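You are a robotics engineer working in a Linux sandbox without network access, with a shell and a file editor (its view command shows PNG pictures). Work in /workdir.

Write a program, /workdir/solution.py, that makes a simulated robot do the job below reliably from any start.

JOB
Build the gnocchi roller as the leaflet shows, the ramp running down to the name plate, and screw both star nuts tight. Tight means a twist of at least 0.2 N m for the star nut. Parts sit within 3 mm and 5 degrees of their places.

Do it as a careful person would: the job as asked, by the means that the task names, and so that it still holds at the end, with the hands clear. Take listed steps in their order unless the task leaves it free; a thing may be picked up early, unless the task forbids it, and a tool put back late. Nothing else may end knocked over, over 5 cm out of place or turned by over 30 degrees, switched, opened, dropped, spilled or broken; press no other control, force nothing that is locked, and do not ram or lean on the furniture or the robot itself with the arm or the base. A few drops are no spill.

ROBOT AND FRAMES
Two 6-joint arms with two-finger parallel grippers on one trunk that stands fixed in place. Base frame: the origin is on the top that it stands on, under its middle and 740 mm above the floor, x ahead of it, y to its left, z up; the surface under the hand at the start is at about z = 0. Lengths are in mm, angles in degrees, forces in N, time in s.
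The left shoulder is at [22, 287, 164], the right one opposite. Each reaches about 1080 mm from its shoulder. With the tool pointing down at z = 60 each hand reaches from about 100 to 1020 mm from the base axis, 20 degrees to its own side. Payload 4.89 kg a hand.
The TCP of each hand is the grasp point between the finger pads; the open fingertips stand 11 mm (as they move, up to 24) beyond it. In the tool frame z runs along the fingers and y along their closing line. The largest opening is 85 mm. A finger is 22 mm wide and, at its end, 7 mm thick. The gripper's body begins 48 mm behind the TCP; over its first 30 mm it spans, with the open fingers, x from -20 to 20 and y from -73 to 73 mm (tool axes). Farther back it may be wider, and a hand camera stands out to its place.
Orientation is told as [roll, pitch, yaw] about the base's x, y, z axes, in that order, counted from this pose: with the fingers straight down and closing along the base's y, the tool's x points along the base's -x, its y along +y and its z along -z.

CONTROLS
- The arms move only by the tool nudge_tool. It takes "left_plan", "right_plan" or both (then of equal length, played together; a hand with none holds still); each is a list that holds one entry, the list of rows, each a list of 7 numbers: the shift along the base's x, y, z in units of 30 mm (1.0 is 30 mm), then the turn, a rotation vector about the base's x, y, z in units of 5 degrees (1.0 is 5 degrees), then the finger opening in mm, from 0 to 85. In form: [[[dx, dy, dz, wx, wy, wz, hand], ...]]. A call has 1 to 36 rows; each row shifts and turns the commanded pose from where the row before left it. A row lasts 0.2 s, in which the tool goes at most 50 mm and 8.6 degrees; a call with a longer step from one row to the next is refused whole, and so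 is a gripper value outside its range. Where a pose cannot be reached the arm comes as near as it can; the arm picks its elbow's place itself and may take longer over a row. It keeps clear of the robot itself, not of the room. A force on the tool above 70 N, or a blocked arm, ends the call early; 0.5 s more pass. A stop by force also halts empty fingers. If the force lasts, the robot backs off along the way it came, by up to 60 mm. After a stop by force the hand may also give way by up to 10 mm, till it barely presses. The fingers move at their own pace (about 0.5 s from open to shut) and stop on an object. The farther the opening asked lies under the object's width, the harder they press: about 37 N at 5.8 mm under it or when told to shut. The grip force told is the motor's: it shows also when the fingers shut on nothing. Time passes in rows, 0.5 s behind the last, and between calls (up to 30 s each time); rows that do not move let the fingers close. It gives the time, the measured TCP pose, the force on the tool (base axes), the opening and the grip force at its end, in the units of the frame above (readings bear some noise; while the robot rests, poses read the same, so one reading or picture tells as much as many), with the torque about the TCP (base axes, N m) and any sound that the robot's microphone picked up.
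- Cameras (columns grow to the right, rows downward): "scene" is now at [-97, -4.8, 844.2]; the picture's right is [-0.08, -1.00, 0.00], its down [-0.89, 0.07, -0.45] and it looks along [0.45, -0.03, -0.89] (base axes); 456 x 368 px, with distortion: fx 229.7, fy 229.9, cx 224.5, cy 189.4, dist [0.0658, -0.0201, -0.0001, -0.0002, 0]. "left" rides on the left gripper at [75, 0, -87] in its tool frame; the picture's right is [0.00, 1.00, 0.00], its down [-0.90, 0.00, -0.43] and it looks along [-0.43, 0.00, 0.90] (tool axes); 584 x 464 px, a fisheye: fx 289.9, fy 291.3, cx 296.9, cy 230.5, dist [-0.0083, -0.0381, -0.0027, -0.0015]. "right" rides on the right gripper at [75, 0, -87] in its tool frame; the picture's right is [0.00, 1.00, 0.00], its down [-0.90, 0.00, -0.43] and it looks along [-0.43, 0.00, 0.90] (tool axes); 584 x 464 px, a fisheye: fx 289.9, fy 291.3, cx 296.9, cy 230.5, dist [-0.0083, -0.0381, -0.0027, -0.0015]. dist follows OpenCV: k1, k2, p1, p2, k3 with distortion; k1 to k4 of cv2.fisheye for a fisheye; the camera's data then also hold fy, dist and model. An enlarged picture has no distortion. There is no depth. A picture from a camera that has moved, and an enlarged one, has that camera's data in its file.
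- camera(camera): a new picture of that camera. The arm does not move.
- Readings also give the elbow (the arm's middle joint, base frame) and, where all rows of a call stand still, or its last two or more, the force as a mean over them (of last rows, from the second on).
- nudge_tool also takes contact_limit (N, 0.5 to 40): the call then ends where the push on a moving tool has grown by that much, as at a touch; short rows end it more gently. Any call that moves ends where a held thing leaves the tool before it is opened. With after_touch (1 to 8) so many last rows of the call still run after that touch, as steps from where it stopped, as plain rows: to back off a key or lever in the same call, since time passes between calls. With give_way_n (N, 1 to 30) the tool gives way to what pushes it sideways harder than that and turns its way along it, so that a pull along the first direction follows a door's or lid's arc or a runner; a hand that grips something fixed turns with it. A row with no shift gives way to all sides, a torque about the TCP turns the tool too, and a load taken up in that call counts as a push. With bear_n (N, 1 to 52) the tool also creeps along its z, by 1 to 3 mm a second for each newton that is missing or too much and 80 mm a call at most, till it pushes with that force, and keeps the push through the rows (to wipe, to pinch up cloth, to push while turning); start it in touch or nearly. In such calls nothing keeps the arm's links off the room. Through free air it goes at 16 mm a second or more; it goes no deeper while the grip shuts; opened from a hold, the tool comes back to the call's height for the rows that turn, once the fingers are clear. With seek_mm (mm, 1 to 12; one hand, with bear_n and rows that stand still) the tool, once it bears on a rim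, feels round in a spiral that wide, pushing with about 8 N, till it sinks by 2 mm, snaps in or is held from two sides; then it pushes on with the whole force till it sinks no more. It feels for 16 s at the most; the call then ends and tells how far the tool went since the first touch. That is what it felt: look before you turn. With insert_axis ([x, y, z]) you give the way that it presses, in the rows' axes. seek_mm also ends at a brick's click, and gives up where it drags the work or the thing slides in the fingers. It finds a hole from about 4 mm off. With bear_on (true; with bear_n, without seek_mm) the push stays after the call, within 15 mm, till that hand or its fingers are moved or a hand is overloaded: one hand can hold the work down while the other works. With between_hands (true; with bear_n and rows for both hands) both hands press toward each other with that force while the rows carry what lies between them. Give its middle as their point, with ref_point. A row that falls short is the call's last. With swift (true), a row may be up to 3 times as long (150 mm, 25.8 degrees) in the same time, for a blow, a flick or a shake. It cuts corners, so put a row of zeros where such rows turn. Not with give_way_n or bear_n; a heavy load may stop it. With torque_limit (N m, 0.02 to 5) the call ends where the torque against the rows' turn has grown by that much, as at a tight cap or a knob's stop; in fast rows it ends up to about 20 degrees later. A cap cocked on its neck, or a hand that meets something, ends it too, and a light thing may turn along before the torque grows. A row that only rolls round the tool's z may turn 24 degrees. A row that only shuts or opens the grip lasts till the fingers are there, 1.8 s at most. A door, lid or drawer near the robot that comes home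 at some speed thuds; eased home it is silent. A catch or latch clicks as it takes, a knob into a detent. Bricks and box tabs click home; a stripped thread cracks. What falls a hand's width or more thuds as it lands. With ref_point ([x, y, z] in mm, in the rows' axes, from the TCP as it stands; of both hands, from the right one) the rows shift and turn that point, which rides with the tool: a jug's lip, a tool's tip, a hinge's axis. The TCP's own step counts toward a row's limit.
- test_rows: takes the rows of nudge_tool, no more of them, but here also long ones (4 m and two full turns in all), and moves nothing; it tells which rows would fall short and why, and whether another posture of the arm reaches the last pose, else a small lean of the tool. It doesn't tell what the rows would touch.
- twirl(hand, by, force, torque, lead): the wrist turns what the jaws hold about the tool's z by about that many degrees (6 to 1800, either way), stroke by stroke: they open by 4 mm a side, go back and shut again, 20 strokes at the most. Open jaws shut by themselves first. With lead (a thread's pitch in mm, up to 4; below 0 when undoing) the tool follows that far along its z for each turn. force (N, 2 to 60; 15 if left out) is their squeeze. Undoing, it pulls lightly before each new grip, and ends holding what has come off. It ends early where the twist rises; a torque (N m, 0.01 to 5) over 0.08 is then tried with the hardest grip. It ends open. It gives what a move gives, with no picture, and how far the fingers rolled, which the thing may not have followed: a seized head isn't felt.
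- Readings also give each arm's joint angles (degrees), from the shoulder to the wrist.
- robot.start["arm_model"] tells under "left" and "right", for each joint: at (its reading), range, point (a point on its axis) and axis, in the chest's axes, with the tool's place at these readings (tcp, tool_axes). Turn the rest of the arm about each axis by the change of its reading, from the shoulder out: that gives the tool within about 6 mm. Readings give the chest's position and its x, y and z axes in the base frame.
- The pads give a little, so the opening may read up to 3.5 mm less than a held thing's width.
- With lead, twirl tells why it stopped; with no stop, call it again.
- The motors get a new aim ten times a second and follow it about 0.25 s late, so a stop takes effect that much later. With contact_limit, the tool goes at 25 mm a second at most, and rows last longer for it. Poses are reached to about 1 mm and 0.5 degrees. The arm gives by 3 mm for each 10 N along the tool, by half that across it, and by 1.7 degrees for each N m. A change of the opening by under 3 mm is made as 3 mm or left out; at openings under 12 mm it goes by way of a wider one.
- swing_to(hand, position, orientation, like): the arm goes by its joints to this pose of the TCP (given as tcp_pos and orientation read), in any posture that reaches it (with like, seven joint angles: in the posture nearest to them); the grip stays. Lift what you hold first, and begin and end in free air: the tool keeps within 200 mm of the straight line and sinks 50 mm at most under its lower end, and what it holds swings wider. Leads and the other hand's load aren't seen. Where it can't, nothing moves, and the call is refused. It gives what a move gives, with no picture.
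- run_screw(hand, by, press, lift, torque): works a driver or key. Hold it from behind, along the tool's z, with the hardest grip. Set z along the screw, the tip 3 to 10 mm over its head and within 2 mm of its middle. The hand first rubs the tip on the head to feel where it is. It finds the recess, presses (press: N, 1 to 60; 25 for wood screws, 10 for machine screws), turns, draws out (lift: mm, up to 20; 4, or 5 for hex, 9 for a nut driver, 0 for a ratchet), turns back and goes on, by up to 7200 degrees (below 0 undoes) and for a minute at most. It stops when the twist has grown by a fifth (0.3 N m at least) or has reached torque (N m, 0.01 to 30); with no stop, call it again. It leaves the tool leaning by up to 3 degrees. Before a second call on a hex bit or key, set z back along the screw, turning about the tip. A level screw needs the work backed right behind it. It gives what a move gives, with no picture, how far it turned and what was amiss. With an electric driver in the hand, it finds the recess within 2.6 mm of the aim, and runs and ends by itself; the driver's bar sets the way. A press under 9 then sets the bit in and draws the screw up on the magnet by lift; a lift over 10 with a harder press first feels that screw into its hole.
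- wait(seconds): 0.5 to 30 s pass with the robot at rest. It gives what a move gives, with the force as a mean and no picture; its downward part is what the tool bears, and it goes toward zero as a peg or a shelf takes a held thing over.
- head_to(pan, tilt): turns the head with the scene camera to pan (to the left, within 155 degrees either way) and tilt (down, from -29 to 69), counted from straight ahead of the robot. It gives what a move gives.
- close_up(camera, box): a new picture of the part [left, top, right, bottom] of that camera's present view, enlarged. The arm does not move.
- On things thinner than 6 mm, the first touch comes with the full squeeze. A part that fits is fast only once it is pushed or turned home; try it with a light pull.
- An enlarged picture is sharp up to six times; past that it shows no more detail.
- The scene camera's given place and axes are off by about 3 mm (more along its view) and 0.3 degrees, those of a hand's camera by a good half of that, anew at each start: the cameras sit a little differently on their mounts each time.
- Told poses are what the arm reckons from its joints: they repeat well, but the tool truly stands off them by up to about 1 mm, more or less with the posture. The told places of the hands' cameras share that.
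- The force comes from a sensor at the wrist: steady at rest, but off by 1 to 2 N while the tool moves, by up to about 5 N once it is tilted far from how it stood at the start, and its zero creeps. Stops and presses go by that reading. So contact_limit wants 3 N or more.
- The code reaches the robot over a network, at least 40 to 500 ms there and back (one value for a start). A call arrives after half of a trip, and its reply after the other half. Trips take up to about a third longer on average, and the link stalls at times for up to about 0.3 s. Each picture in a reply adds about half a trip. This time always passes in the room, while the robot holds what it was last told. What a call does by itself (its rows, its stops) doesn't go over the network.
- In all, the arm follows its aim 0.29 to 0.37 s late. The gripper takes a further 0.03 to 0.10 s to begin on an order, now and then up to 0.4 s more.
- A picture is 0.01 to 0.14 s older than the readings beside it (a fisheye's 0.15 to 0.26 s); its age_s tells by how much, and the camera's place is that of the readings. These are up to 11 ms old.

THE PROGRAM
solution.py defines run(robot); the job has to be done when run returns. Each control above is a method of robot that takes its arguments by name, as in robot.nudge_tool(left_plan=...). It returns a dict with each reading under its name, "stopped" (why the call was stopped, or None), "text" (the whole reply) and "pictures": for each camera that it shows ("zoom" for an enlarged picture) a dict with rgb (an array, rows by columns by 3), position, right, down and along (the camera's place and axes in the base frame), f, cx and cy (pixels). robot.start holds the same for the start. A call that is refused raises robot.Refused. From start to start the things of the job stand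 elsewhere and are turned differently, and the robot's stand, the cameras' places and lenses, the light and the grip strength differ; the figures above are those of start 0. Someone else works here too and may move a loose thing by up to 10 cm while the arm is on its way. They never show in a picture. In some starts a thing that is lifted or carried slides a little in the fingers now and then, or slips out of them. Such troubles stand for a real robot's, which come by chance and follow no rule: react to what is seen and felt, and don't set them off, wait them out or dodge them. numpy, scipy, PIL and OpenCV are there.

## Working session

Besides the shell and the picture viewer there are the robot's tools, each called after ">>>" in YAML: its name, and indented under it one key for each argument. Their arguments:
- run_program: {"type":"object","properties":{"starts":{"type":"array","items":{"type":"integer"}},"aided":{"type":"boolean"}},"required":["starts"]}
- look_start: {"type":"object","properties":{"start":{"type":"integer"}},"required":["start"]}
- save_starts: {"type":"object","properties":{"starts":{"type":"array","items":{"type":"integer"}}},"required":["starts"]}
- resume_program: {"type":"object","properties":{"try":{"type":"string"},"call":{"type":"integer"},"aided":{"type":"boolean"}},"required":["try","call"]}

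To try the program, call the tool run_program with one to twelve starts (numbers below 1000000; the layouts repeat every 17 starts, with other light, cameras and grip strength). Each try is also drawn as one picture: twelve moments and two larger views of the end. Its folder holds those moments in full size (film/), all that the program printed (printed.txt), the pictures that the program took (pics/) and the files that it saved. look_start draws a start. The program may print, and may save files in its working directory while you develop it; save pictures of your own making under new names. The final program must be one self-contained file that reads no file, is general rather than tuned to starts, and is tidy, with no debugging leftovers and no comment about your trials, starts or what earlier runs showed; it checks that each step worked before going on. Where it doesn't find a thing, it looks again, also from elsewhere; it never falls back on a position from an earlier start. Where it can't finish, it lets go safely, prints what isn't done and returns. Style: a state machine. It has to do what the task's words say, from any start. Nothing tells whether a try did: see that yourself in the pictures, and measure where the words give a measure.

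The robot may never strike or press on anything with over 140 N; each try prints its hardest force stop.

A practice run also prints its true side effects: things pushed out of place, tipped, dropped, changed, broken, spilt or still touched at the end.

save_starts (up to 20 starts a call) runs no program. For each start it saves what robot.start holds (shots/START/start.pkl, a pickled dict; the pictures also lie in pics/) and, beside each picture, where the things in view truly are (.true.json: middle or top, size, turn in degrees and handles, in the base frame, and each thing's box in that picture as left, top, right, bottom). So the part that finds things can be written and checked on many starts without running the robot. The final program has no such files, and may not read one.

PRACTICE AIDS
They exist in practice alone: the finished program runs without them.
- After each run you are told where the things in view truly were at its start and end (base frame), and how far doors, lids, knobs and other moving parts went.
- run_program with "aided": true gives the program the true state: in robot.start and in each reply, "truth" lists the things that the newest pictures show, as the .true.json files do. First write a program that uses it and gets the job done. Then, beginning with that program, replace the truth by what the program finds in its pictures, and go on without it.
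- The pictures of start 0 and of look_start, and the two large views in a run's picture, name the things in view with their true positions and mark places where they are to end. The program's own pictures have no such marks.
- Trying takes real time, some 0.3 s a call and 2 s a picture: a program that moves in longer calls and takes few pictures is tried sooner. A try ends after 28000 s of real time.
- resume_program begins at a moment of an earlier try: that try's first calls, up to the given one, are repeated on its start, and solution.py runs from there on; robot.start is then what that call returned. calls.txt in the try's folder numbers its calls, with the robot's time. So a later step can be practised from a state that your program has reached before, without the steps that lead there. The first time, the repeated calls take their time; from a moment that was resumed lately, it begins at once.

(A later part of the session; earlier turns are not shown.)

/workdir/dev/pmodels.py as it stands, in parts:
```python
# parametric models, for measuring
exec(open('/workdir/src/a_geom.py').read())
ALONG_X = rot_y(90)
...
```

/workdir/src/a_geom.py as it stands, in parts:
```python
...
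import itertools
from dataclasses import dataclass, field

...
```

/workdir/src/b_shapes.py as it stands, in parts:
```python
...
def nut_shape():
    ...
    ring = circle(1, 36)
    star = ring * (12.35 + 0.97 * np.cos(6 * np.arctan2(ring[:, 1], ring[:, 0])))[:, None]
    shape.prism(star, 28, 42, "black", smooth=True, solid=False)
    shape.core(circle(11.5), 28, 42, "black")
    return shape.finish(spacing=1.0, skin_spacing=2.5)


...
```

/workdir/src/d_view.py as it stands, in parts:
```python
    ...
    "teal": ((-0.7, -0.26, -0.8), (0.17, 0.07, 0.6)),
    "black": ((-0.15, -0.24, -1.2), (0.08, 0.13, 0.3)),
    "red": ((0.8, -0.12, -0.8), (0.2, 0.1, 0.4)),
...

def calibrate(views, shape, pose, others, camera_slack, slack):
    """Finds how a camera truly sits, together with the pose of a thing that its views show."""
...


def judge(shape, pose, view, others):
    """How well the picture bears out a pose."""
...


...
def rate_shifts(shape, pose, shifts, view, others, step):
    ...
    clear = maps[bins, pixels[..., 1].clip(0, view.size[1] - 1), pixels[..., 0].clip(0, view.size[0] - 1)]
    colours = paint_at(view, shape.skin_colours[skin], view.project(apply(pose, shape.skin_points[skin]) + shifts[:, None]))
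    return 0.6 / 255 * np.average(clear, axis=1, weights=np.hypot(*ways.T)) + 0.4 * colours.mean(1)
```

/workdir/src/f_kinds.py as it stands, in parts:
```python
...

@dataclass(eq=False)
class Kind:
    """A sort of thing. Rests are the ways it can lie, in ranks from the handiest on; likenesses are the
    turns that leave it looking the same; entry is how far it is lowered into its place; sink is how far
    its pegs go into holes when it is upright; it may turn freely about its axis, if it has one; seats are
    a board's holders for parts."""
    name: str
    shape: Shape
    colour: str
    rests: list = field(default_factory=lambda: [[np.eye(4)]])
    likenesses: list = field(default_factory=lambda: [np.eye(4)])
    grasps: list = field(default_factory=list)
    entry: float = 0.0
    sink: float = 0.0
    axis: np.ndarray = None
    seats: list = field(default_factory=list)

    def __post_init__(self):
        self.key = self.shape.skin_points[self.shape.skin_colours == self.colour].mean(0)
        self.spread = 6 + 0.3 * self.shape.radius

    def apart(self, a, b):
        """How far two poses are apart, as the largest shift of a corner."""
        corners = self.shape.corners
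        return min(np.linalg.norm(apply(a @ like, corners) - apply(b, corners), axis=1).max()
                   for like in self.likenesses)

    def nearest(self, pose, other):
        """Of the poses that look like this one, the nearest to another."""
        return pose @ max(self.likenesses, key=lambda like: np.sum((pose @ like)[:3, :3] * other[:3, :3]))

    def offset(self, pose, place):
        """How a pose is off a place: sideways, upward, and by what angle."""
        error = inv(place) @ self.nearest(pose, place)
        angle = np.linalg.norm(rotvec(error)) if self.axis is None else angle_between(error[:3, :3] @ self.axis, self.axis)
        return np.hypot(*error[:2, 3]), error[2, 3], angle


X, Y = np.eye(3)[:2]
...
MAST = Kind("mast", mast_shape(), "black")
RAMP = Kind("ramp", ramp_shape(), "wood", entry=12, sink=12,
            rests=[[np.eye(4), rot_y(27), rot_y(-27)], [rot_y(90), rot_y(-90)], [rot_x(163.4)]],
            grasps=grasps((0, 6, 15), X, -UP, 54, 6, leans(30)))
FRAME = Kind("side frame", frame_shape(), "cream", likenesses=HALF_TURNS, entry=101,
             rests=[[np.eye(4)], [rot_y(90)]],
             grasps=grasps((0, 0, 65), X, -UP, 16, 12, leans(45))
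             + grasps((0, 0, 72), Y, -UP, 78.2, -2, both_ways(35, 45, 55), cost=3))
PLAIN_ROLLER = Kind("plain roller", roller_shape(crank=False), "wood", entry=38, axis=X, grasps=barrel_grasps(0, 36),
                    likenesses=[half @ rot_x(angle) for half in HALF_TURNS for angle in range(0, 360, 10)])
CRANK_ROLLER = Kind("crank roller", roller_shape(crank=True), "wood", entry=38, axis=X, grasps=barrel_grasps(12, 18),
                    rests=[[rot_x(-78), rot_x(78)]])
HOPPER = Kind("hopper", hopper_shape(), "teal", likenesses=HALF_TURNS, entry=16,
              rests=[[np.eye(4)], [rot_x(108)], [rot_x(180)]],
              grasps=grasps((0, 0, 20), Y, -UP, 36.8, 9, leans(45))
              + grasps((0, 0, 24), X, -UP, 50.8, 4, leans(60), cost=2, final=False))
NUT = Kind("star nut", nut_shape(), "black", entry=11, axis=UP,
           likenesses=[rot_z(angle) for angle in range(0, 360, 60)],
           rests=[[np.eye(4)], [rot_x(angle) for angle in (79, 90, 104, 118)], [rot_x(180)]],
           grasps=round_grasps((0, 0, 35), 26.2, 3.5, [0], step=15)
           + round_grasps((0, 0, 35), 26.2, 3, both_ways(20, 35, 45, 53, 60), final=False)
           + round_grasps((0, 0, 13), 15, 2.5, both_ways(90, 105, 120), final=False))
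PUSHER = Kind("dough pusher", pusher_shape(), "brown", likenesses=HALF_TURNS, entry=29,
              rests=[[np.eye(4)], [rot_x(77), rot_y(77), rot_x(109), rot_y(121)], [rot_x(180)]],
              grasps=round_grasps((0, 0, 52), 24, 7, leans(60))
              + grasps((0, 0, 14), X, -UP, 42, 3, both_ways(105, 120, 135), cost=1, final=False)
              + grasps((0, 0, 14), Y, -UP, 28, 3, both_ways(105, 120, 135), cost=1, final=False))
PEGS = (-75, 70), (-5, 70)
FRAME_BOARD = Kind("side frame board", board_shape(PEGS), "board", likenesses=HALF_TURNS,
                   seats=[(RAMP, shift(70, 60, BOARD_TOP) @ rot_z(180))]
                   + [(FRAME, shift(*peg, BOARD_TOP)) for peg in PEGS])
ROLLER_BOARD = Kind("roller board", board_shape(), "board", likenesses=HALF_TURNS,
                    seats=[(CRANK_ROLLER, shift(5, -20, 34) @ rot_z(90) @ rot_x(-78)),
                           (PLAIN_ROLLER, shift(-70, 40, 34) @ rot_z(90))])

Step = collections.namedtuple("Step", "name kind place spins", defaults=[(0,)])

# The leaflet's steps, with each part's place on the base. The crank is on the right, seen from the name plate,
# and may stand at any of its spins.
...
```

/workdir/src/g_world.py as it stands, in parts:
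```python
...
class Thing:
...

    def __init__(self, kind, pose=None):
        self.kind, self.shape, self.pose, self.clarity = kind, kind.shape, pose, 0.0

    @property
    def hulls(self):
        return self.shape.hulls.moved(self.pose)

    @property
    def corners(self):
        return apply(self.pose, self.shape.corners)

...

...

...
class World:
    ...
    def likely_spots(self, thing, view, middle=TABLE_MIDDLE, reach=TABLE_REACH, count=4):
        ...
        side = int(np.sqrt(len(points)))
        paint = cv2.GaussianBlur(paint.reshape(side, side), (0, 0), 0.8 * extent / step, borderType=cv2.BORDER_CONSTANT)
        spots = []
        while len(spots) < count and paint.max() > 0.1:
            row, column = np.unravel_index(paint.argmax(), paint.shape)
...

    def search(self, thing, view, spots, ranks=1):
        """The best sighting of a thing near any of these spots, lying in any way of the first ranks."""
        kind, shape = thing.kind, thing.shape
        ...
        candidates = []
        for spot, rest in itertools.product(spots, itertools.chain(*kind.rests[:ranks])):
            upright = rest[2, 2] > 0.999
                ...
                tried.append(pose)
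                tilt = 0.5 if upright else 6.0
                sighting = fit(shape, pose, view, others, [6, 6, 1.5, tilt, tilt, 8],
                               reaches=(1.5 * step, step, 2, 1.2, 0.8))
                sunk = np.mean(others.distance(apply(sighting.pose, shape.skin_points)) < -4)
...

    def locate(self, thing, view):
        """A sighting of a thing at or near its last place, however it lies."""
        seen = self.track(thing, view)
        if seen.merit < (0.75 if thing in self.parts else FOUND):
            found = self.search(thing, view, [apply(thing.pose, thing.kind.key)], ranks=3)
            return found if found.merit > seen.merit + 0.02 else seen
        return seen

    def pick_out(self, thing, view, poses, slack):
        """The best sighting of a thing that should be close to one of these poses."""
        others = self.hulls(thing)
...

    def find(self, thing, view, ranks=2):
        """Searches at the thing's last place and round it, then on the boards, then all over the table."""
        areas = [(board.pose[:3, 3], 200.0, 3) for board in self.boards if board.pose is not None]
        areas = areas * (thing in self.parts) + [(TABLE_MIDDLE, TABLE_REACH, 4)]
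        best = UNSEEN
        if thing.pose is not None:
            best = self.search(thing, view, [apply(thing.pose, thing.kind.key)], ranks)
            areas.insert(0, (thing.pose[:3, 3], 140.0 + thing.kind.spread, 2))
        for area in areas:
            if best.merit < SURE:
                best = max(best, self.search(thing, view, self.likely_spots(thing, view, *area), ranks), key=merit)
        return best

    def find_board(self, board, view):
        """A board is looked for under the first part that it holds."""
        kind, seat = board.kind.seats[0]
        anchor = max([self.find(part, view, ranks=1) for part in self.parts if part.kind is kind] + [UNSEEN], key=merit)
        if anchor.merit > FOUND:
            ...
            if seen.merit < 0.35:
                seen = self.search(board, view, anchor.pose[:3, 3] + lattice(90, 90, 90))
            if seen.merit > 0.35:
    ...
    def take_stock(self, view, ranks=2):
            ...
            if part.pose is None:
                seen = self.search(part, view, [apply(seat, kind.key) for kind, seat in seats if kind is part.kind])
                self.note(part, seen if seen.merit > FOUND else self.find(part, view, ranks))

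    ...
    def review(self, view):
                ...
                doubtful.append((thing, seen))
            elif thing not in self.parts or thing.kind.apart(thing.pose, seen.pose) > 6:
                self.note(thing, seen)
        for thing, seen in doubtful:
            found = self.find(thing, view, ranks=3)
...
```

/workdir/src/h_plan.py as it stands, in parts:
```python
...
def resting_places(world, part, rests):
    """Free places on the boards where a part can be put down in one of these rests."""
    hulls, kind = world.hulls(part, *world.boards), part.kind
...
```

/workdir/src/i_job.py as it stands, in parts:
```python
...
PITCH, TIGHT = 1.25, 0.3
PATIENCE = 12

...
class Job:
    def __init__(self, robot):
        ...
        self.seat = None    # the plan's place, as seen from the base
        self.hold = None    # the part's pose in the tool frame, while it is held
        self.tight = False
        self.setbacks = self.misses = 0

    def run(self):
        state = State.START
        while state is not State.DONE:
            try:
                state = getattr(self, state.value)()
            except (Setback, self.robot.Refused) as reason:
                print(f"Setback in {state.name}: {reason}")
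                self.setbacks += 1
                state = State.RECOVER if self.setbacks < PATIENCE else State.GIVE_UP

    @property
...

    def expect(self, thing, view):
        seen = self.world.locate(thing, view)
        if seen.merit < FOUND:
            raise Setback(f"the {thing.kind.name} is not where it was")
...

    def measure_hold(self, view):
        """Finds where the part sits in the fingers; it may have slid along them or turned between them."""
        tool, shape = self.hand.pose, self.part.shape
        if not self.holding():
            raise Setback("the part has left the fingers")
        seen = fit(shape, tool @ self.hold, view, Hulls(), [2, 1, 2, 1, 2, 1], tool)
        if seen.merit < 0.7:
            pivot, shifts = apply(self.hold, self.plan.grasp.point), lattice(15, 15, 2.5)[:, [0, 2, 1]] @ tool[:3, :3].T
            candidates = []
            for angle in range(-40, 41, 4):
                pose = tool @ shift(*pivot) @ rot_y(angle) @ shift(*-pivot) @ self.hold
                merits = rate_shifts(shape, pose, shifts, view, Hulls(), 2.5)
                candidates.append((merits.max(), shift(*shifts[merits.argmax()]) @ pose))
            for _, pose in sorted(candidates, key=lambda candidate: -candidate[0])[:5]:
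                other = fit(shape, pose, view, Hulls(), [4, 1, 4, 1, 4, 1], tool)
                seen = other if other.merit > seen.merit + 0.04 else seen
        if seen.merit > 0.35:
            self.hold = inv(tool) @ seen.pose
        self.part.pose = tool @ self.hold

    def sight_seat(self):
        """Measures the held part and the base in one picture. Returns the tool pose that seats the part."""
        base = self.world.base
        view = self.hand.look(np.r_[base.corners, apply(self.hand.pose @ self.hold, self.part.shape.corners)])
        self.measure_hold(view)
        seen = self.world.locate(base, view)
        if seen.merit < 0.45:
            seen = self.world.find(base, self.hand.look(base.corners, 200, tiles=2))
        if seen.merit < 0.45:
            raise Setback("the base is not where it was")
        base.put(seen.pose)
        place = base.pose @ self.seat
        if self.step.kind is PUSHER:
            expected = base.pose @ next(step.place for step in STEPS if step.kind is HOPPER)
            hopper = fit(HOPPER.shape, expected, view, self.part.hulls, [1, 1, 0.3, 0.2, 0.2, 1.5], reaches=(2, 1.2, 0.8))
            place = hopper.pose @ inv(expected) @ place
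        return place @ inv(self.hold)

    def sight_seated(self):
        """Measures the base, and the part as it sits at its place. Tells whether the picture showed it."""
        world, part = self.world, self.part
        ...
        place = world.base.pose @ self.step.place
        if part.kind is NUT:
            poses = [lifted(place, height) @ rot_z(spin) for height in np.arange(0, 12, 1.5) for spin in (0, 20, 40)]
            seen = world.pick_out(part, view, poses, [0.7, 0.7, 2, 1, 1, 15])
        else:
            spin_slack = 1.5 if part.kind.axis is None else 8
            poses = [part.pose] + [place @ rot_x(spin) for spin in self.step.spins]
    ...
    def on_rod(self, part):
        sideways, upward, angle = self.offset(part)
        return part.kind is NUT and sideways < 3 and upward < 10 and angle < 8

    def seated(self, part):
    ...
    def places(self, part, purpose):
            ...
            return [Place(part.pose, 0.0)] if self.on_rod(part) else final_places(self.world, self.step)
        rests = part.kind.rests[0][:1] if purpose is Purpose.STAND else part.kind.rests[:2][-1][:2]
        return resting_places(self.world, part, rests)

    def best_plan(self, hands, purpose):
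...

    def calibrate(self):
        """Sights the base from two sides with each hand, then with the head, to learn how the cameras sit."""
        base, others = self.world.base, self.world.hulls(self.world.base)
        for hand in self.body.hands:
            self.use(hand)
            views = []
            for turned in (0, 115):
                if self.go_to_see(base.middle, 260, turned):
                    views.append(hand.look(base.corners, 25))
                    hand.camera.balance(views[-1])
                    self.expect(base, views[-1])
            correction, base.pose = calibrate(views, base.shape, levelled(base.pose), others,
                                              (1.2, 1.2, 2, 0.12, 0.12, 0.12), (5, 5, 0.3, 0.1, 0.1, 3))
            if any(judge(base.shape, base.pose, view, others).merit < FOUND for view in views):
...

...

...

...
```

```bash
cd /workdir; sed -i 's/(12.35 + 0.97 \* np.cos/(12.48 + 0.98 * np.cos/; s/circle(11.5), 28/circle(11.6), 28/' src/b_shapes.py
cat > /tmp/t7.py <<'EOF'
exec(open('/workdir/dev/replay.py').read())
for run in('012_start9','012_start7'):
    for r in old_run(run):
        if 'nut' in r.step and r.kind in('see','hold') and (run[-1]=='9' or r.n<66 or 125<r.n<150):
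            v,w,T,s=load(r,r.kind=='see')
            nuts=[t for t in w.parts if t.kind is NUT and t.pose is not None]
            if not nuts: continue
            nut=min(nuts,key=lambda t:np.linalg.norm(t.pose[:3,3]-T[:3,3]))
            if r.kind=='hold':
                S=max((fit(NUT.shape,T@s['hold']@rot_z(a),v,Hulls(),[2,1,2,1,2,5],T) for a in(0,15,30,45)),key=merit); ex=f1(np.r_[apply(inv(T)@S.pose,[0,0,35])-apply(s['hold'],[0,0,35]),rotvec(aligning(s['hold'][:3,2],(inv(T)@S.pose)[:3,2]))])
            else: S=w.locate(nut,v); ex=f1(S.pose[:3,3])
            sk=NUT.shape.skin_seen(apply(inv(S.pose),v.eye)); sk=sk[NUT.shape.skin_colours[sk]=='black']
            t=v.pick(v.tint,v.project(apply(S.pose,NUT.shape.skin_points[sk])))-[*v.camera.table_tint,0]
            print(r.n,r.kind,'m%.2f e%.2f c%.2f'%(S.merit,S.edges,S.colour),ex,np.percentile(t,[20,50,80],axis=0).T.round(2).ravel())
EOF
export OMP_NUM_THREADS=1 OPENBLAS_NUM_THREADS=1; python3 /tmp/t7.py
```

```text
54 see m0.82 e0.87 c0.69 [535.4 -59.6 17.5] [-0.2  -0.19 -0.17 -0.32 -0.31 -0.3  -1.13 -1.1  -1.06]
55 see m0.80 e0.89 c0.61 [535.5 -59.2 17.0] [-0.2  -0.19 -0.05 -0.32 -0.31 -0.02 -1.16 -1.1  -1.06]
56 hold m0.67 e0.73 c0.52 [-0.8 1.0 0.7 0.2 0.7 -0.0] [-0.19 -0.16 -0.09 -0.3  -0.25 -0.11 -1.48 -1.15 -0.73]
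58 hold m0.74 e0.86 c0.48 [-1.7 1.1 2.6 0.4 0.9 -0.0] [-0.24 -0.19 -0.15 -0.3  -0.26 -0.19 -1.56 -1.06 -0.72]
65 see m0.83 e0.81 c0.87 [158.3 306.9 18.4] [-0.22 -0.21 -0.19 -0.35 -0.34 -0.32 -1.31 -1.27 -1.11]
66 see m0.85 e0.83 c0.90 [158.1 307.4 17.6] [-0.23 -0.21 -0.19 -0.37 -0.35 -0.33 -1.32 -1.3  -1.27]
67 hold m0.74 e0.79 c0.61 [-1.1 0.8 2.5 2.2 -1.9 1.5] [-0.18 -0.14 -0.1  -0.31 -0.27 -0.22 -2.42 -2.3  -1.94]
68 hold m0.75 e0.78 c0.70 [-1.0 0.8 2.3 2.2 -1.9 1.5] [-0.19 -0.17 -0.1  -0.32 -0.28 -0.23 -2.28 -2.15 -1.43]
69 hold m0.83 e0.89 c0.71 [-1.6 0.2 2.1 0.4 0.1 0.4] [-0.2  -0.17 -0.13 -0.32 -0.27 -0.23 -2.29 -2.13 -1.56]
71 see m0.71 e0.85 c0.40 [423.5 -23.0 6.1] [-0.19 -0.07 -0.03 -0.3  -0.17 -0.1  -0.98 -0.93 -0.7 ]
72 see m0.67 e0.85 c0.27 [423.5 -22.9 5.8] [-0.19 -0.07 -0.03 -0.31 -0.16 -0.07 -0.9  -0.82 -0.58]
73 see m0.67 e0.81 c0.33 [423.0 -23.4 5.4] [-0.2  -0.05 -0.02 -0.3  -0.13 -0.08 -1.13 -0.94 -0.59]
74 hold m0.85 e0.97 c0.56 [0.3 1.0 -0.5 0.6 1.2 -0.6] [-0.18 -0.14 -0.1  -0.29 -0.26 -0.21 -2.82 -2.24 -1.86]
75 hold m0.83 e0.97 c0.49 [0.2 1.0 -0.5 0.6 1.2 -0.6] [-0.14 -0.1  -0.06 -0.23 -0.15 -0.1  -2.85 -2.25 -1.98]
76 see m0.69 e0.84 c0.35 [528.4 -64.4 15.3] [-0.15 -0.14 -0.09 -0.31 -0.29 -0.13 -1.82 -0.12  0.3 ]
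77 see m0.84 e0.89 c0.73 [528.1 -63.7 17.1] [-0.21 -0.2  -0.19 -0.32 -0.31 -0.3  -1.08 -1.04 -1.  ]
78 see m0.80 e0.92 c0.54 [527.8 -63.7 17.0] [-0.2  -0.19 -0.04 -0.32 -0.31 -0.04 -1.14 -1.03 -0.95]
79 hold m0.77 e0.94 c0.39 [-1.1 1.1 2.2 0.2 0.3 0.0] [-0.19 -0.16 -0.01 -0.3  -0.27 -0.07 -1.39 -1.09 -0.73]
81 hold m0.78 e0.93 c0.43 [-1.2 1.0 2.2 0.1 0.4 0.0] [-0.19 -0.17 -0.05 -0.3  -0.27 -0.06 -1.46 -1.11 -0.72]
89 see m0.78 e0.90 c0.49 [279.7 26.7 110.8] [-0.22 -0.21 -0.2  -0.34 -0.33 -0.32 -0.91 -0.89 -0.85]
60 see m0.83 e0.85 c0.77 [550.5 367.5 17.2] [-0.21 -0.2  -0.13 -0.37 -0.35 -0.19 -1.28 -1.27 -0.97]
61 see m0.85 e0.88 c0.78 [550.8 367.7 16.7] [-0.22 -0.21 -0.07 -0.37 -0.36 -0.11 -1.28 -1.26 -0.97]
62 hold m0.89 e0.92 c0.83 [-1.9 -0.8 3.0 -1.3 0.1 -0.0] [-0.19 -0.17 -0.13 -0.3  -0.25 -0.19 -1.59 -1.41 -1.19]
64 hold m0.86 e0.92 c0.73 [-1.9 -0.8 3.0 -1.2 0.1 -0.0] [-0.28 -0.17 -0.14 -0.31 -0.3  -0.23 -1.69 -1.25 -1.02]
126 see m0.87 e0.86 c0.89 [417.5 -19.6 110.2] [-0.21 -0.2  -0.19 -0.34 -0.34 -0.33 -1.34 -1.31 -1.25]
127 see m0.82 e0.88 c0.69 [418.1 -20.1 109.4] [-0.39 -0.2  -0.19 -0.34 -0.33 -0.27 -1.59 -1.33 -1.25]
128 see m0.82 e0.88 c0.68 [417.9 -20.2 109.7] [-0.42 -0.2  -0.19 -0.34 -0.33 -0.26 -1.5  -1.28 -1.2 ]
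132 see m0.89 e0.88 c0.90 [417.7 -19.7 110.1] [-0.21 -0.2  -0.19 -0.35 -0.34 -0.34 -1.35 -1.32 -1.26]
133 see m0.83 e0.89 c0.69 [417.8 -20.0 109.4] [-0.39 -0.2  -0.19 -0.33 -0.33 -0.28 -1.6  -1.33 -1.25]
134 see m0.83 e0.89 c0.67 [417.7 -20.1 109.6] [-0.42 -0.19 -0.19 -0.33 -0.33 -0.26 -1.5  -1.28 -1.21]
138 see m0.87 e0.86 c0.89 [417.8 -19.7 110.0] [-0.2  -0.2  -0.19 -0.34 -0.34 -0.34 -1.35 -1.31 -1.25]
139 see m0.82 e0.87 c0.68 [417.7 -20.2 109.4] [-0.42 -0.2  -0.19 -0.33 -0.33 -0.27 -1.58 -1.32 -1.25]
140 see m0.82 e0.89 c0.66 [417.8 -19.9 109.7] [-0.44 -0.2  -0.19 -0.34 -0.33 -0.26 -1.53 -1.3  -1.21]
144 see m0.87 e0.85 c0.90 [417.8 -19.7 110.1] [-0.21 -0.2  -0.19 -0.35 -0.34 -0.33 -1.34 -1.3  -1.24]
145 see m0.83 e0.89 c0.68 [417.8 -20.0 109.4] [-0.44 -0.2  -0.19 -0.34 -0.33 -0.26 -1.58 -1.33 -1.24]
146 see m0.83 e0.89 c0.68 [417.9 -20.0 109.6] [-0.42 -0.2  -0.19 -0.33 -0.33 -0.26 -1.49 -1.29 -1.21]
```

```bash
cd /workdir; python3 - <<'EOF'
p='src/d_view.py'; s=open(p).read()
a=s.index('def calibrate('); b=s.index('def judge(')
s=s[:a]+'''def calibrate(sightings, shape, pose, others, camera_slack, slack, trust):
    """Finds how a camera truly sits, together with the pose of a thing, from pairs of a view and the
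    pose that the thing seems to have in it. Trust is the weight of the pictures against the slacks."""
    stiffness, moved = 1 / np.square(np.r_[camera_slack, slack]) / trust, np.zeros(12)
    for _ in range(3):
        matrix, vector = np.diag(stiffness), -stiffness * moved
        for view, seeming in sightings:
            shown = edges_in_view(shape, seeming, view, others)
            weights, pulls = edge_equations(shape, shown, seeming, view, 0.8, view.pose)
            link = inv(view.told @ twist(moved[:6])) @ pose @ twist(moved[6:])
            carried = np.array([untwist(link @ twist(axis / 100) @ inv(link)) * 100 for axis in np.eye(6)])
            chain, error = np.c_[-np.eye(6), carried.T], untwist(inv(view.pose) @ seeming @ inv(link))
            matrix, vector = matrix + chain.T @ weights @ chain, vector + chain.T @ (pulls + weights @ error)
        moved = moved + np.linalg.solve(matrix, vector)
    return twist(moved[:6]), pose @ twist(moved[6:])


'''+s[b:]
s=s.replace('"black": ((-0.15, -0.24, -1.2), (0.08, 0.13, 0.3))','"black": ((-0.17, -0.27, -1.25), (0.07, 0.12, 0.42))')
open(p,'w').write(s)
EOF
cat > /tmp/t8.py <<'EOF'
exec(open('/workdir/dev/replay.py').read())
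for run in('012_start7','012_start9','012_start3'):
  R=old_run(run)
  for trust in(1,.1,.02):
    out={}
    for h in HANDS:
        S=[]
        for r in R:
            if r.state=='CALIBRATE' and r.hand==h:
                v,w,T,s=load(r,True); v.correct(np.eye(4)); o=Hulls()
                for t in w.parts+w.boards: t.pose=None
                S.append((v,w.track(w.base,v).pose))
        c,b=calibrate(S,BASE.shape,levelled(S[0][1]),o,(1.2,1.2,2,.12,.12,.12),(5,5,.3,.1,.1,3),trust); out[h]=c
        ys=[]
        for r in R:
            if r.kind=='hold' and r.hand==h and r.n<56 and len(ys)<6:
                v,w,T,s=load(r); v.correct(c); k=STEPS[9-s['steps']].kind
                P=inv(T)@fit(k.shape,T@s['hold'],v,Hulls(),[2,3,2,1,2,1],T).pose; m=k.grasps[0].point
                ys.append(apply(P,m)[1])
        print(run,trust,h,f1(untwist(c)*[1,1,1,10,10,10]),f1(b[:3,3]),'%.2f'%heading(b[:2,0]),'hold y',f1(ys))
EOF
export OMP_NUM_THREADS=1 OPENBLAS_NUM_THREADS=1; python3 /tmp/t8.py
```

```text
012_start7 1 left [0.8 0.8 1.0 -1.6 0.1 -0.0] [432.5 29.7 0.0] 91.47 hold y [-0.1 -0.1 -0.6 -0.7]
012_start7 1 right [-1.6 0.9 -0.3 0.0 -0.1 0.1] [432.4 29.3 -0.0] 91.45 hold y [-0.6 -0.6 -0.6 -0.5 -0.5 -0.5]
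012_start7 0.1 left [0.7 1.1 1.1 -0.9 0.3 0.1] [432.5 29.7 -0.0] 91.47 hold y [-0.2 -0.2 -0.6 -0.8]
012_start7 0.1 right [-1.3 0.7 -0.3 -0.2 -0.4 -0.1] [432.4 29.4 -0.0] 91.46 hold y [-0.4 -0.5 -0.4 -0.3 -0.4 -0.4]
012_start7 0.02 left [0.7 1.1 1.1 -0.7 0.3 0.1] [432.5 29.8 -0.0] 91.47 hold y [-0.3 -0.3 -0.7 -0.8]
012_start7 0.02 right [-1.2 0.7 -0.2 -0.3 -0.6 -0.1] [432.4 29.4 -0.0] 91.46 hold y [-0.3 -0.3 -0.3 -0.2 -0.2 -0.2]
012_start9 1 left [-0.5 1.4 0.1 0.5 -0.8 -0.4] [324.9 0.7 -0.0] 135.06 hold y [-0.1 0.1 0.1 0.2 0.2 0.2]
012_start9 1 right [-0.6 1.0 -0.6 -0.8 -1.0 -0.4] [325.3 -0.0 -0.0] 134.95 hold y []
012_start9 0.1 left [-0.7 1.0 0.0 -0.2 -0.5 -0.2] [324.9 0.7 -0.0] 135.06 hold y [-0.2 -0.1 0.0 0.0 0.0 0.0]
012_start9 0.1 right [-0.8 1.1 -0.5 -0.6 -0.6 -0.2] [325.3 -0.0 -0.0] 134.94 hold y []
012_start9 0.02 left [-0.7 0.9 0.1 -0.4 -0.4 -0.1] [324.9 0.7 -0.0] 135.06 hold y [-0.2 -0.1 0.0 0.1 0.0 0.0]
012_start9 0.02 right [-0.8 1.0 -0.4 -0.5 -0.5 -0.1] [325.3 -0.0 -0.0] 134.94 hold y []
012_start3 1 left [-0.8 0.9 -2.3 -0.7 0.3 0.2] [433.7 51.8 -0.1] 91.48 hold y []
012_start3 1 right [-0.2 0.4 -0.2 -0.1 0.9 0.5] [433.6 52.4 -0.0] 91.38 hold y [-0.7 -0.7 -0.7 -0.7 -0.6 -0.6]
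012_start3 0.1 left [-0.6 0.9 -2.2 -0.5 -0.1 -0.0] [433.7 51.8 -0.1] 91.49 hold y []
012_start3 0.1 right [0.1 0.3 -0.2 -0.2 0.4 0.2] [433.6 52.4 -0.0] 91.39 hold y [-0.5 -0.5 -0.5 -0.4 -0.4 -0.4]
012_start3 0.02 left [-0.5 0.8 -1.9 -0.4 -0.2 -0.1] [433.7 51.8 -0.1] 91.50 hold y []
012_start3 0.02 right [0.2 0.3 -0.1 -0.2 0.2 0.1] [433.6 52.4 -0.0] 91.40 hold y [-0.5 -0.5 -0.5 -0.4 -0.4 -0.3]
```

```bash
cd /workdir; python3 - <<'EOF'
def sub(p,*pairs):
    s=open(p).read()
    for a,b in zip(pairs[::2],pairs[1::2]):
        assert s.count(a)==1,(p,a,s.count(a)); s=s.replace(a,b)
    open(p,'w').write(s)
def span(p,a,b,new):
    s=open(p).read(); i=s.index(a); j=s.index(b,i) if b else len(s); open(p,'w').write(s[:i]+new+s[j:])
open('dev/ed.py','w').write('''def sub(p,*pairs):
    p='/workdir/src/'+p; s=open(p).read()
    for a,b in zip(pairs[::2],pairs[1::2]):
        assert s.count(a)==1,(p,a,s.count(a)); s=s.replace(a,b)
    open(p,'w').write(s)
def span(p,a,b,new):
    p='/workdir/src/'+p; s=open(p).read(); i=s.index(a); j=s.index(b,i) if b else len(s); open(p,'w').write(s[:i]+new+s[j:])
''')
sub('src/d_view.py','camera_slack, slack, trust):','camera_slack, slack):',
 'seems to have in it. Trust is the weight of the pictures against the slacks."""','seems to have in it."""',
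 'stiffness, moved = 1 / np.square(np.r_[camera_slack, slack]) / trust','stiffness, moved = 20 / np.square(np.r_[camera_slack, slack])',
 '''    @property
    def merit(self):
        return (0.7 * self.edges + 0.3 * self.colour) * min(1.0, 0.6 + self.seen)''',
 '''    @property
    def match(self):
        return 0.7 * self.edges + 0.3 * self.colour

    @property
    def merit(self):
        return self.match * min(1.0, 0.6 + self.seen)''',
 '''    colours = paint_at(view, shape.skin_colours[skin], view.project(apply(pose, shape.skin_points[skin]) + shifts[:, None]))
''','''    pixels = view.project(apply(pose, shape.skin_points[skin]) + shifts[:, None])
    colours = paint_at(view, shape.skin_colours[skin], pixels)
''')
sub('src/e_hand.py','''    @property
    def parked(self):
        return between(self.pose, PARKS[self.name])[0] < 15

''','')
span('src/f_kinds.py','@dataclass(eq=False)','    def apart(','''@dataclass(eq=False)
class Kind:
    """A sort of thing."""
    name: str
    shape: Shape
    colour: str
    rests: tuple = ([np.eye(4)],)       # the ways it can lie, in ranks from the commonest on
    stands: tuple = (np.eye(4),)        # the ways to put it down from which it can be set in
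    lays: tuple = ()                    # ways to put it down that lead toward those
    likenesses: tuple = (np.eye(4),)    # the turns that leave it looking the same
    grasps: tuple = ()
    entry: float = 0.0                  # how far it is lowered into its place
    sink: float = 0.0                   # how far its pegs go into holes when it is upright
    axis: np.ndarray = None             # the axis that it may turn about in its place
    seats: tuple = ()                   # a board's holders for parts

    def __post_init__(self):
        self.key = self.shape.skin_points[self.shape.skin_colours == self.colour].mean(0)
        self.spread = 6 + 0.3 * self.shape.radius

    def rests_to(self, rank):
        return list(itertools.chain(*self.rests[:rank]))

    @functools.cached_property
    def tumbles(self):
        """Tilts of all sorts, as a part may have after a fall."""
        spacing = np.clip(1000 / self.shape.radius, 14, 20)
        ups = []
        for tilt in np.arange(spacing, 180, spacing):
            for bearing in np.linspace(0, 360, int(360 * np.sin(np.radians(tilt)) / spacing) + 1, endpoint=False):
                up = (rot_z(bearing) @ rot_x(tilt))[:3, 2]
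                if not ups or max(np.max(ups @ like[:3, :3] @ up) for like in self.likenesses) < np.cos(
                        np.radians(0.7 * spacing)):
                    ups.append(up)
        return [aligning(up, UP) for up in ups]

''')
sub('src/f_kinds.py','''        angle = np.linalg.norm(rotvec(error)) if self.axis is None else angle_between(error[:3, :3] @ self.axis, self.axis)
''','''        angle = np.linalg.norm(rotvec(error))
        if self.axis is not None:
            angle = angle_between(error[:3, :3] @ self.axis, self.axis)
''')
span('src/f_kinds.py','RAMP = Kind(','PEGS = ','''RAMP = Kind("ramp", ramp_shape(), "wood", entry=12, sink=12,
            rests=[[np.eye(4), rot_y(27), rot_y(-27)], [rot_y(90), rot_y(-90)], [rot_x(163.4), rot_x(-90)]],
            stands=[rot_y(angle) for angle in both_ways(27, 45)], lays=[rot_x(-90)],
            grasps=grasps((0, 6, 15), X, -UP, 54, 6, leans(45))
            + grasps((0, 12, 19), X, -UP, 54, 4, leans(45), cost=1)
            + grasps((0, 6, 15), X, UP, 54, 6, leans(120), final=False)
            + grasps((17, 47, 18), UP, -X, 36, 3, leans(30), final=False)
            + grasps((-17, 47, 18), UP, X, 36, 3, leans(30), final=False))
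FRAME = Kind("side frame", frame_shape(), "cream", likenesses=HALF_TURNS, entry=101,
             rests=[[np.eye(4)], [rot_y(90)], [rot_x(94.7), rot_x(180)]], lays=[rot_y(90), rot_x(94.7)],
             grasps=grasps((0, 0, 65), X, -UP, 16, 12, leans(45))
             + grasps((0, 0, 72), Y, -UP, 78.2, -2, both_ways(35, 45, 55), cost=3)
             + grasps((0, 0, 40), X, UP, 16, 8, leans(135), final=False))
PLAIN_ROLLER = Kind("plain roller", roller_shape(crank=False), "wood", entry=38, axis=X, grasps=barrel_grasps(0, 36),
                    likenesses=[half @ rot_x(angle) for half in HALF_TURNS for angle in range(0, 360, 10)])
CRANK_DOWN = [rot_x(-78), rot_x(78)]
CRANK_ROLLER = Kind("crank roller", roller_shape(crank=True), "wood", entry=38, axis=X, grasps=barrel_grasps(12, 18),
                    rests=[CRANK_DOWN], stands=CRANK_DOWN)
HOPPER = Kind("hopper", hopper_shape(), "teal", likenesses=HALF_TURNS, entry=16,
              rests=[[np.eye(4)], [rot_x(108)], [rot_x(180)]], lays=[rot_x(108), rot_x(-108)],
              grasps=grasps((0, 0, 20), Y, -UP, 36.8, 9, leans(45))
              + grasps((0, 0, 24), X, -UP, 50.8, 4, leans(60), cost=2, final=False)
              + grasps((43, 0, 2.5), X, UP, 41.9, 4, leans(45), cost=2, final=False))
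NUT = Kind("star nut", nut_shape(), "black", entry=11, axis=UP,
           likenesses=[rot_z(angle) for angle in range(0, 360, 60)],
           rests=[[np.eye(4)], [rot_x(angle) for angle in (79, 90, 104, 118)], [rot_x(180)]],
           lays=[rot_x(79) @ rot_z(angle) for angle in (0, 30)],
           grasps=round_grasps((0, 0, 35), 26.2, 3.5, [0], step=15)
           + round_grasps((0, 0, 35), 26.2, 3, both_ways(20, 35, 45, 53, 60), final=False)
           + round_grasps((0, 0, 13), 15, 2.5, both_ways(90, 105, 120, 135), final=False))
PUSHER = Kind("dough pusher", pusher_shape(), "brown", likenesses=HALF_TURNS, entry=29,
              rests=[[np.eye(4)], [rot_x(77), rot_y(77), rot_x(109), rot_y(123)], [rot_x(180)]],
              lays=[rot_x(77), rot_x(-77), rot_y(77), rot_y(-77)],
              grasps=round_grasps((0, 0, 52), 24, 7, leans(60))
              + grasps((0, 0, 14), X, -UP, 42, 3, both_ways(90, 105, 120, 135), cost=1, final=False)
              + grasps((0, 0, 14), Y, -UP, 28, 3, both_ways(90, 105, 120, 135), cost=1, final=False))
''')
sub('src/a_geom.py','from dataclasses import dataclass, field','from dataclasses import dataclass')
sub('src/g_world.py','''        self.kind, self.shape, self.pose, self.clarity = kind, kind.shape, pose, 0.0
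''','''        self.kind, self.shape, self.pose, self.clarity = kind, kind.shape, pose, 0.0
        self.handled = False
''',
'''    def search(self, thing, view, spots, ranks=1):
        """The best sighting of a thing near any of these spots, lying in any way of the first ranks."""''',
'''    def search(self, thing, view, spots, rests):
        """The best sighting of a thing near any of these spots, lying in any of these ways."""''',
'itertools.product(spots, itertools.chain(*kind.rests[:ranks])):','itertools.product(spots, rests):',
'''                tilt = 0.5 if upright else 6.0
                sighting = fit(shape, pose, view, others, [6, 6, 1.5, tilt, tilt, 8],
''','''                tilt = 0.5 if upright else 6.0
                sighting = fit(shape, pose, view, others, [6, 6, 4 if thing.handled else 1.5, tilt, tilt, 8],
''',
'''        paint = cv2.GaussianBlur(paint.reshape(side, side), (0, 0), 0.8 * extent / step, borderType=cv2.BORDER_CONSTANT)
''','''        paint = cv2.GaussianBlur(paint.reshape(side, side), (0, 0), 0.8 * extent / step,
                                 borderType=cv2.BORDER_CONSTANT)
''',
'''seen = self.search(board, view, anchor.pose[:3, 3] + lattice(90, 90, 90))''','''seen = self.search(board, view, anchor.pose[:3, 3] + lattice(90, 90, 90), board.kind.rests[0])''',
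'''                seen = self.search(part, view, [apply(seat, kind.key) for kind, seat in seats if kind is part.kind])
''','''                spots = [apply(seat, kind.key) for kind, seat in seats if kind is part.kind]
                seen = self.search(part, view, spots, part.kind.rests[0])
''',
'''            elif thing not in self.parts or thing.kind.apart(thing.pose, seen.pose) > 6:
                self.note(thing, seen)
''','''            elif np.linalg.norm((apply(seen.pose, thing.shape.corners) - thing.corners)[:, :2], axis=1).max() > 8:
                self.note(thing, seen)
            else:
                thing.clarity = seen.merit
''')
span('src/g_world.py','    def locate(','    def pick_out(','''    def locate(self, thing, view):
        """A sighting of a thing at or near its last place, however it lies."""
        seen, spots = self.track(thing, view), [apply(thing.pose, thing.kind.key)]
        for rests in [thing.kind.rests_to(3)] + ([thing.kind.tumbles] if thing.handled else []):
            if seen.merit < (0.75 if thing in self.parts else FOUND):
                found = self.search(thing, view, spots, rests)
                seen = found if found.merit > seen.merit + 0.03 else seen
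        return seen

''')
span('src/g_world.py','    def find(','    def find_board(','''    def find(self, thing, view, ranks=2):
        """Searches at the thing's last place and round it, then on the boards, then all over the table."""
        areas = [(board.pose[:3, 3], 200.0, 3) for board in self.boards if board.pose is not None]
        areas = areas * (thing in self.parts) + [(TABLE_MIDDLE, TABLE_REACH, 4)]
        best, rests = UNSEEN, thing.kind.rests_to(ranks)
        if thing.pose is not None:
            best = self.search(thing, view, [apply(thing.pose, thing.kind.key)], rests)
            areas.insert(0, (thing.pose[:3, 3], 140.0 + thing.kind.spread, 2))
        for area in areas:
            if best.merit < SURE:
                best = max(best, self.search(thing, view, self.likely_spots(thing, view, *area), rests), key=merit)
        if best.merit < SURE and thing.handled:
            spots = self.likely_spots(thing, view, count=2)
            best = max(best, self.search(thing, view, spots, thing.kind.tumbles), key=merit)
        return best

''')
sub('src/h_plan.py','''    """Free places on the boards where a part can be put down in one of these rests."""''','''    """Free places on the boards where a part can be put down in one of these ways."""''')
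sub('src/i_job.py','PATIENCE = 12','PATIENCE = 15',
'''        self.hold = None    # the part's pose in the tool frame, while it is held
''','''        self.hold = None    # the part's pose in the tool frame, while it is held
        self.gripped = None  # that pose as the grasp, or the last slide, left it
''',
'''        while state is not State.DONE:
            try:
''','''        while state is not State.DONE:
            state = state if self.setbacks < PATIENCE else State.GIVE_UP
            try:
''','''                self.setbacks += 1
                state = State.RECOVER if self.setbacks < PATIENCE else State.GIVE_UP
''','''                state, self.setbacks = State.RECOVER, self.setbacks + 1
''',
'''        rests = part.kind.rests[0][:1] if purpose is Purpose.STAND else part.kind.rests[:2][-1][:2]
        return resting_places(self.world, part, rests)
''','''        return resting_places(self.world, part, part.kind.stands if purpose is Purpose.STAND else part.kind.lays)
''',
'''        hold = inv(hand.pose) @ self.part.pose
        self.hold, self.misses = shift(y=-apply(hold, grasp.point)[1]) @ hold, 0
''','''        hold = inv(hand.pose) @ self.part.pose
        self.hold = self.gripped = shift(y=-apply(hold, grasp.point)[1]) @ hold
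        self.part.handled, self.misses = True, 0
''',
'if kind is NUT and 2 < short < 9.5:','if kind is NUT and 2 < short < 9:',
'''        self.hand.settle(lifted(goal, 5), 0.5)
        self.hand.feel(lifted(goal, -6), 4, step=1.2)
        if self.hand.pose[2, 3] > goal[2, 3] + 4:
            raise''','''        self.hand.feel(lifted(goal, -6), 4, step=1.5)
        if not self.holding():
            raise Setback("the part has left the fingers")
        if self.hand.pose[2, 3] > goal[2, 3] + 7 and not self.misses:
            raise''')
span('src/i_job.py','    def measure_hold(','    def offset(','''    def measure_hold(self, view):
        """Finds where the part sits in the fingers; it may have slid along them or turned between them."""
        tool, shape, alone = self.hand.pose, self.part.shape, Hulls()
        if not self.holding():
            raise Setback("the part has left the fingers")
        seen = fit(shape, tool @ self.gripped, view, alone, [2, 1, 2, 1, 2, 1], tool)
        if seen.merit < 0.75:
            pivot = apply(self.gripped, self.plan.grasp.point)
            shifts = lattice(17.5, 17.5, 2.5)[:, [0, 2, 1]] @ tool[:3, :3].T
            candidates = []
            for angle in range(-48, 49, 4):
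                pose = tool @ shift(*pivot) @ rot_y(angle) @ shift(*-pivot) @ self.gripped
                merits = rate_shifts(shape, pose, shifts, view, alone, 2.5)
                candidates.append((merits.max(), shift(*shifts[merits.argmax()]) @ pose))
            slid = max((fit(shape, pose, view, alone, [4, 1, 4, 1, 4, 1], tool, FINE)
                        for _, pose in sorted(candidates, key=lambda candidate: -candidate[0])[:6]), key=merit)
            if slid.merit > max(FOUND, seen.merit + 0.03 + 0.005 * min(sum(between(slid.pose, seen.pose)), 20)):
                seen, self.gripped = slid, inv(tool) @ slid.pose
        if seen.merit > 0.35:
            self.hold = inv(tool) @ seen.pose
        self.part.pose = tool @ self.hold

    def sight_seat(self):
        """Measures the held part and the base in one picture. Returns the tool pose that seats the part."""
        world, base = self.world, self.world.base
        view = self.hand.look(np.r_[base.corners, apply(self.hand.pose @ self.hold, self.part.shape.corners)])
        self.measure_hold(view)
        seen = world.track(base, view)
        if seen.match < SURE:
            found = world.find(base, self.hand.look(base.corners, 200, tiles=2))
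            seen = found if found.merit > seen.merit + 0.05 else seen
        if seen.match < FOUND:
            raise Setback("the base is not where it was")
        base.put(seen.pose)
        place = base.pose @ self.seat
        if self.step.kind is PUSHER:
            expected = base.pose @ next(step.place for step in STEPS if step.kind is HOPPER)
            hopper = fit(HOPPER.shape, expected, view, self.part.hulls, [1, 1, 0.3, 0.2, 0.2, 1.5], reaches=FINE)
            place = hopper.pose @ inv(expected) @ place
        return place @ inv(self.hold)

    def sight_seated(self):
        """Measures the base, and the part as it sits at its place. Tells whether the picture showed it."""
        world, part = self.world, self.part
        view = self.hand.look(np.r_[world.base.corners, part.corners])
        seen = world.track(world.base, view)
        if seen.match > 0.6:
            world.base.put(seen.pose)
        place = world.base.pose @ self.step.place
        if part.kind is NUT:
            poses = [lifted(place, height) @ rot_z(spin) for height in np.arange(0, 12, 1.5) for spin in leans(30, 12)]
            seen = world.pick_out(part, view, poses, [0.7, 0.7, 2, 1, 1, 15])
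        else:
            spin_slack = 1.5 if part.kind.axis is None else 8
            poses = [part.pose] + [place @ rot_x(spin) for spin in self.step.spins]
            seen = world.pick_out(part, view, poses, [1.5, 1.5, 2, spin_slack, spin_slack, 1.5])
        if seen.merit > 0.58:
            part.put(seen.pose)
        return seen.merit > 0.58

''')
span('src/i_job.py','    def calibrate(','    def survey(','''    def calibrate(self):
        """Sights the base from two sides with each hand, then with the head, to learn how the cameras sit."""
        base, others = self.world.base, self.world.hulls(self.world.base)
        for hand in self.body.hands:
            self.use(hand)
            sightings = []
            for turned in (0, 115):
                if self.go_to_see(base.middle, 260, turned):
                    view = hand.look(base.corners, 25)
                    hand.camera.balance(view)
                    self.expect(base, view, SURE)
                    sightings.append((view, base.pose))
            correction, base.pose = calibrate(sightings, base.shape, levelled(base.pose), others,
                                              (1.2, 1.2, 2, 0.12, 0.12, 0.12), (5, 5, 0.3, 0.1, 0.1, 3))
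            if between(correction, np.eye(4))[0] > 8:
                raise Setback("the views of the base do not agree")
            hand.camera.correction = correction
        self.park()
        view = self.body.survey()
        seen = self.world.locate(base, view)
        if seen.merit < FOUND or between(seen.pose, base.pose)[0] > 20:
            raise Setback("the head does not see the base where the hands did")
        self.body.camera.correction, _ = calibrate([(view, seen.pose)], base.shape, base.pose, others,
                                                   (3, 3, 4, 0.3, 0.3, 0.3), (0.4, 0.4, 0.3, 0.1, 0.1, 0.1))
        view.correct(self.body.camera.correction)
        self.calibrated, self.world.leaflet.pose, self.setbacks = True, None, 0
        self.world.take_stock(view)
        return State.FIND if self.lost() else State.CHOOSE

''')
sub('src/i_job.py','''    def expect(self, thing, view):
        seen = self.world.locate(thing, view)
        if seen.merit < FOUND:''','''    def expect(self, thing, view, least=FOUND):
        seen = self.world.locate(thing, view)
        if seen.merit < least:''',
'''        for spot in sorted(TABLE_MIDDLE + lattice(200, 450, 200)[::2], key=lambda spot: np.linalg.norm(spot - TABLE_MIDDLE)):
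''','''        for spot in TABLE_MIDDLE + sorted(lattice(200, 450, 200)[::2], key=np.linalg.norm):
''',
'''            place = lifted(self.world.base.pose @ self.step.place, self.offset(nut)[1])
            upright = aligning(hand.pose[:3, 2], -UP) @ shift(*-hand.pose[:3, 3]) @ hand.pose
            hand.settle(shift(*apply(place, self.plan.grasp.pose[:3, 3])) @ upright, 0.5)
''','''            place = lifted(self.world.base.pose @ self.step.place, max(0, self.offset(nut)[1]))
            upright = aligning(hand.pose[:3, 2], -UP) @ shift(*-hand.pose[:3, 3]) @ hand.pose
            hand.settle(shift(*apply(place, self.plan.grasp.pose[:3, 3])) @ upright, 0.7)
''',
'''        sideways, upward, angle = self.offset(part)
        return sideways < 3.5 and abs(upward) < 2.2 and angle < 3.5 and (self.tight or part.kind is not NUT)
''','''        if part.kind is NUT:
            return self.tight and self.on_rod(part)
        sideways, upward, angle = self.offset(part)
        return sideways < 3 and abs(upward) < 2.2 and angle < 3.5
''',
'''        if self.hold is not None:
            self.part.pose, self.hold = hand.pose @ self.hold, None
        if hand and hand.pose[2, 3] < self.room().above(hand.pose)[2, 3] + 20:
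            hand.grip(max(self.plan.opening if self.plan else 0, hand.gap + 5))
            hand.feel(backed(hand.pose, 50), 15, step=5)
''','''        dropped = self.hold is not None
        if dropped:
            self.part.pose, self.hold = hand.pose @ self.hold, None
        if hand and hand.pose[2, 3] < self.room().above(hand.pose)[2, 3] + 20:
            hand.grip(max(self.plan.opening if self.plan else 0, hand.gap + 5))
            hand.feel(backed(hand.pose, 50), 15, step=5)
        if dropped and self.purpose is Purpose.MOUNT and self.offset(self.part)[0] < 10:
            self.part.pose = self.world.base.pose @ self.seat
            return State.VERIFY
''')
EOF
awk 'length>120{print FILENAME":"FNR}' src/*.py; cat dev/t_find.py
```

```text
src/c_arm.py:100
exec(open('/workdir/dev/common.py').read())
TR=pickle.load(open('/workdir/dev/truths.pkl','rb')); COL=pickle.load(open('/workdir/dev/col.pkl','rb'))
for d in sorted(TR):
    if len(sys.argv)>1 and d.split('start')[1] not in sys.argv[1:]: continue
    v=loadviews(d)[0][1]; v.table_tint=np.median([r for dd,vi,c,r in COL if dd==d and vi==0][0]['table'],0)[:2]
    w=World(); line=[]; t0=time.time(); w.take_stock(v)
    off=shift(*([p for n,p in TR[d] if KIND[n] is BASE][0]-w.base.pose)[:3,3])
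    for t in w.movable:
        if t.pose is None: line.append('!!%s none'%t.kind.name); continue
        e=min(t.kind.apart((off if t is not w.leaflet else np.eye(4))@t.pose,p) for n,p in TR[d] if KIND[n] is t.kind)
        line.append('%s%s e%.0f m%.0f'%('!!' if e>12 else '',t.kind.name[:3],e,judge(t.kind.shape,t.pose,v,w.hulls(t)).merit*100))
    print(d[-7:],'%.0fs'%(time.time()-t0),' | '.join(line),flush=True)
    cv2.imwrite('/workdir/view/f%s.png'%d.split('start')[1],draw(v,[(t.kind.shape,t.pose,t.kind.name) for t in w.standing()]))
```

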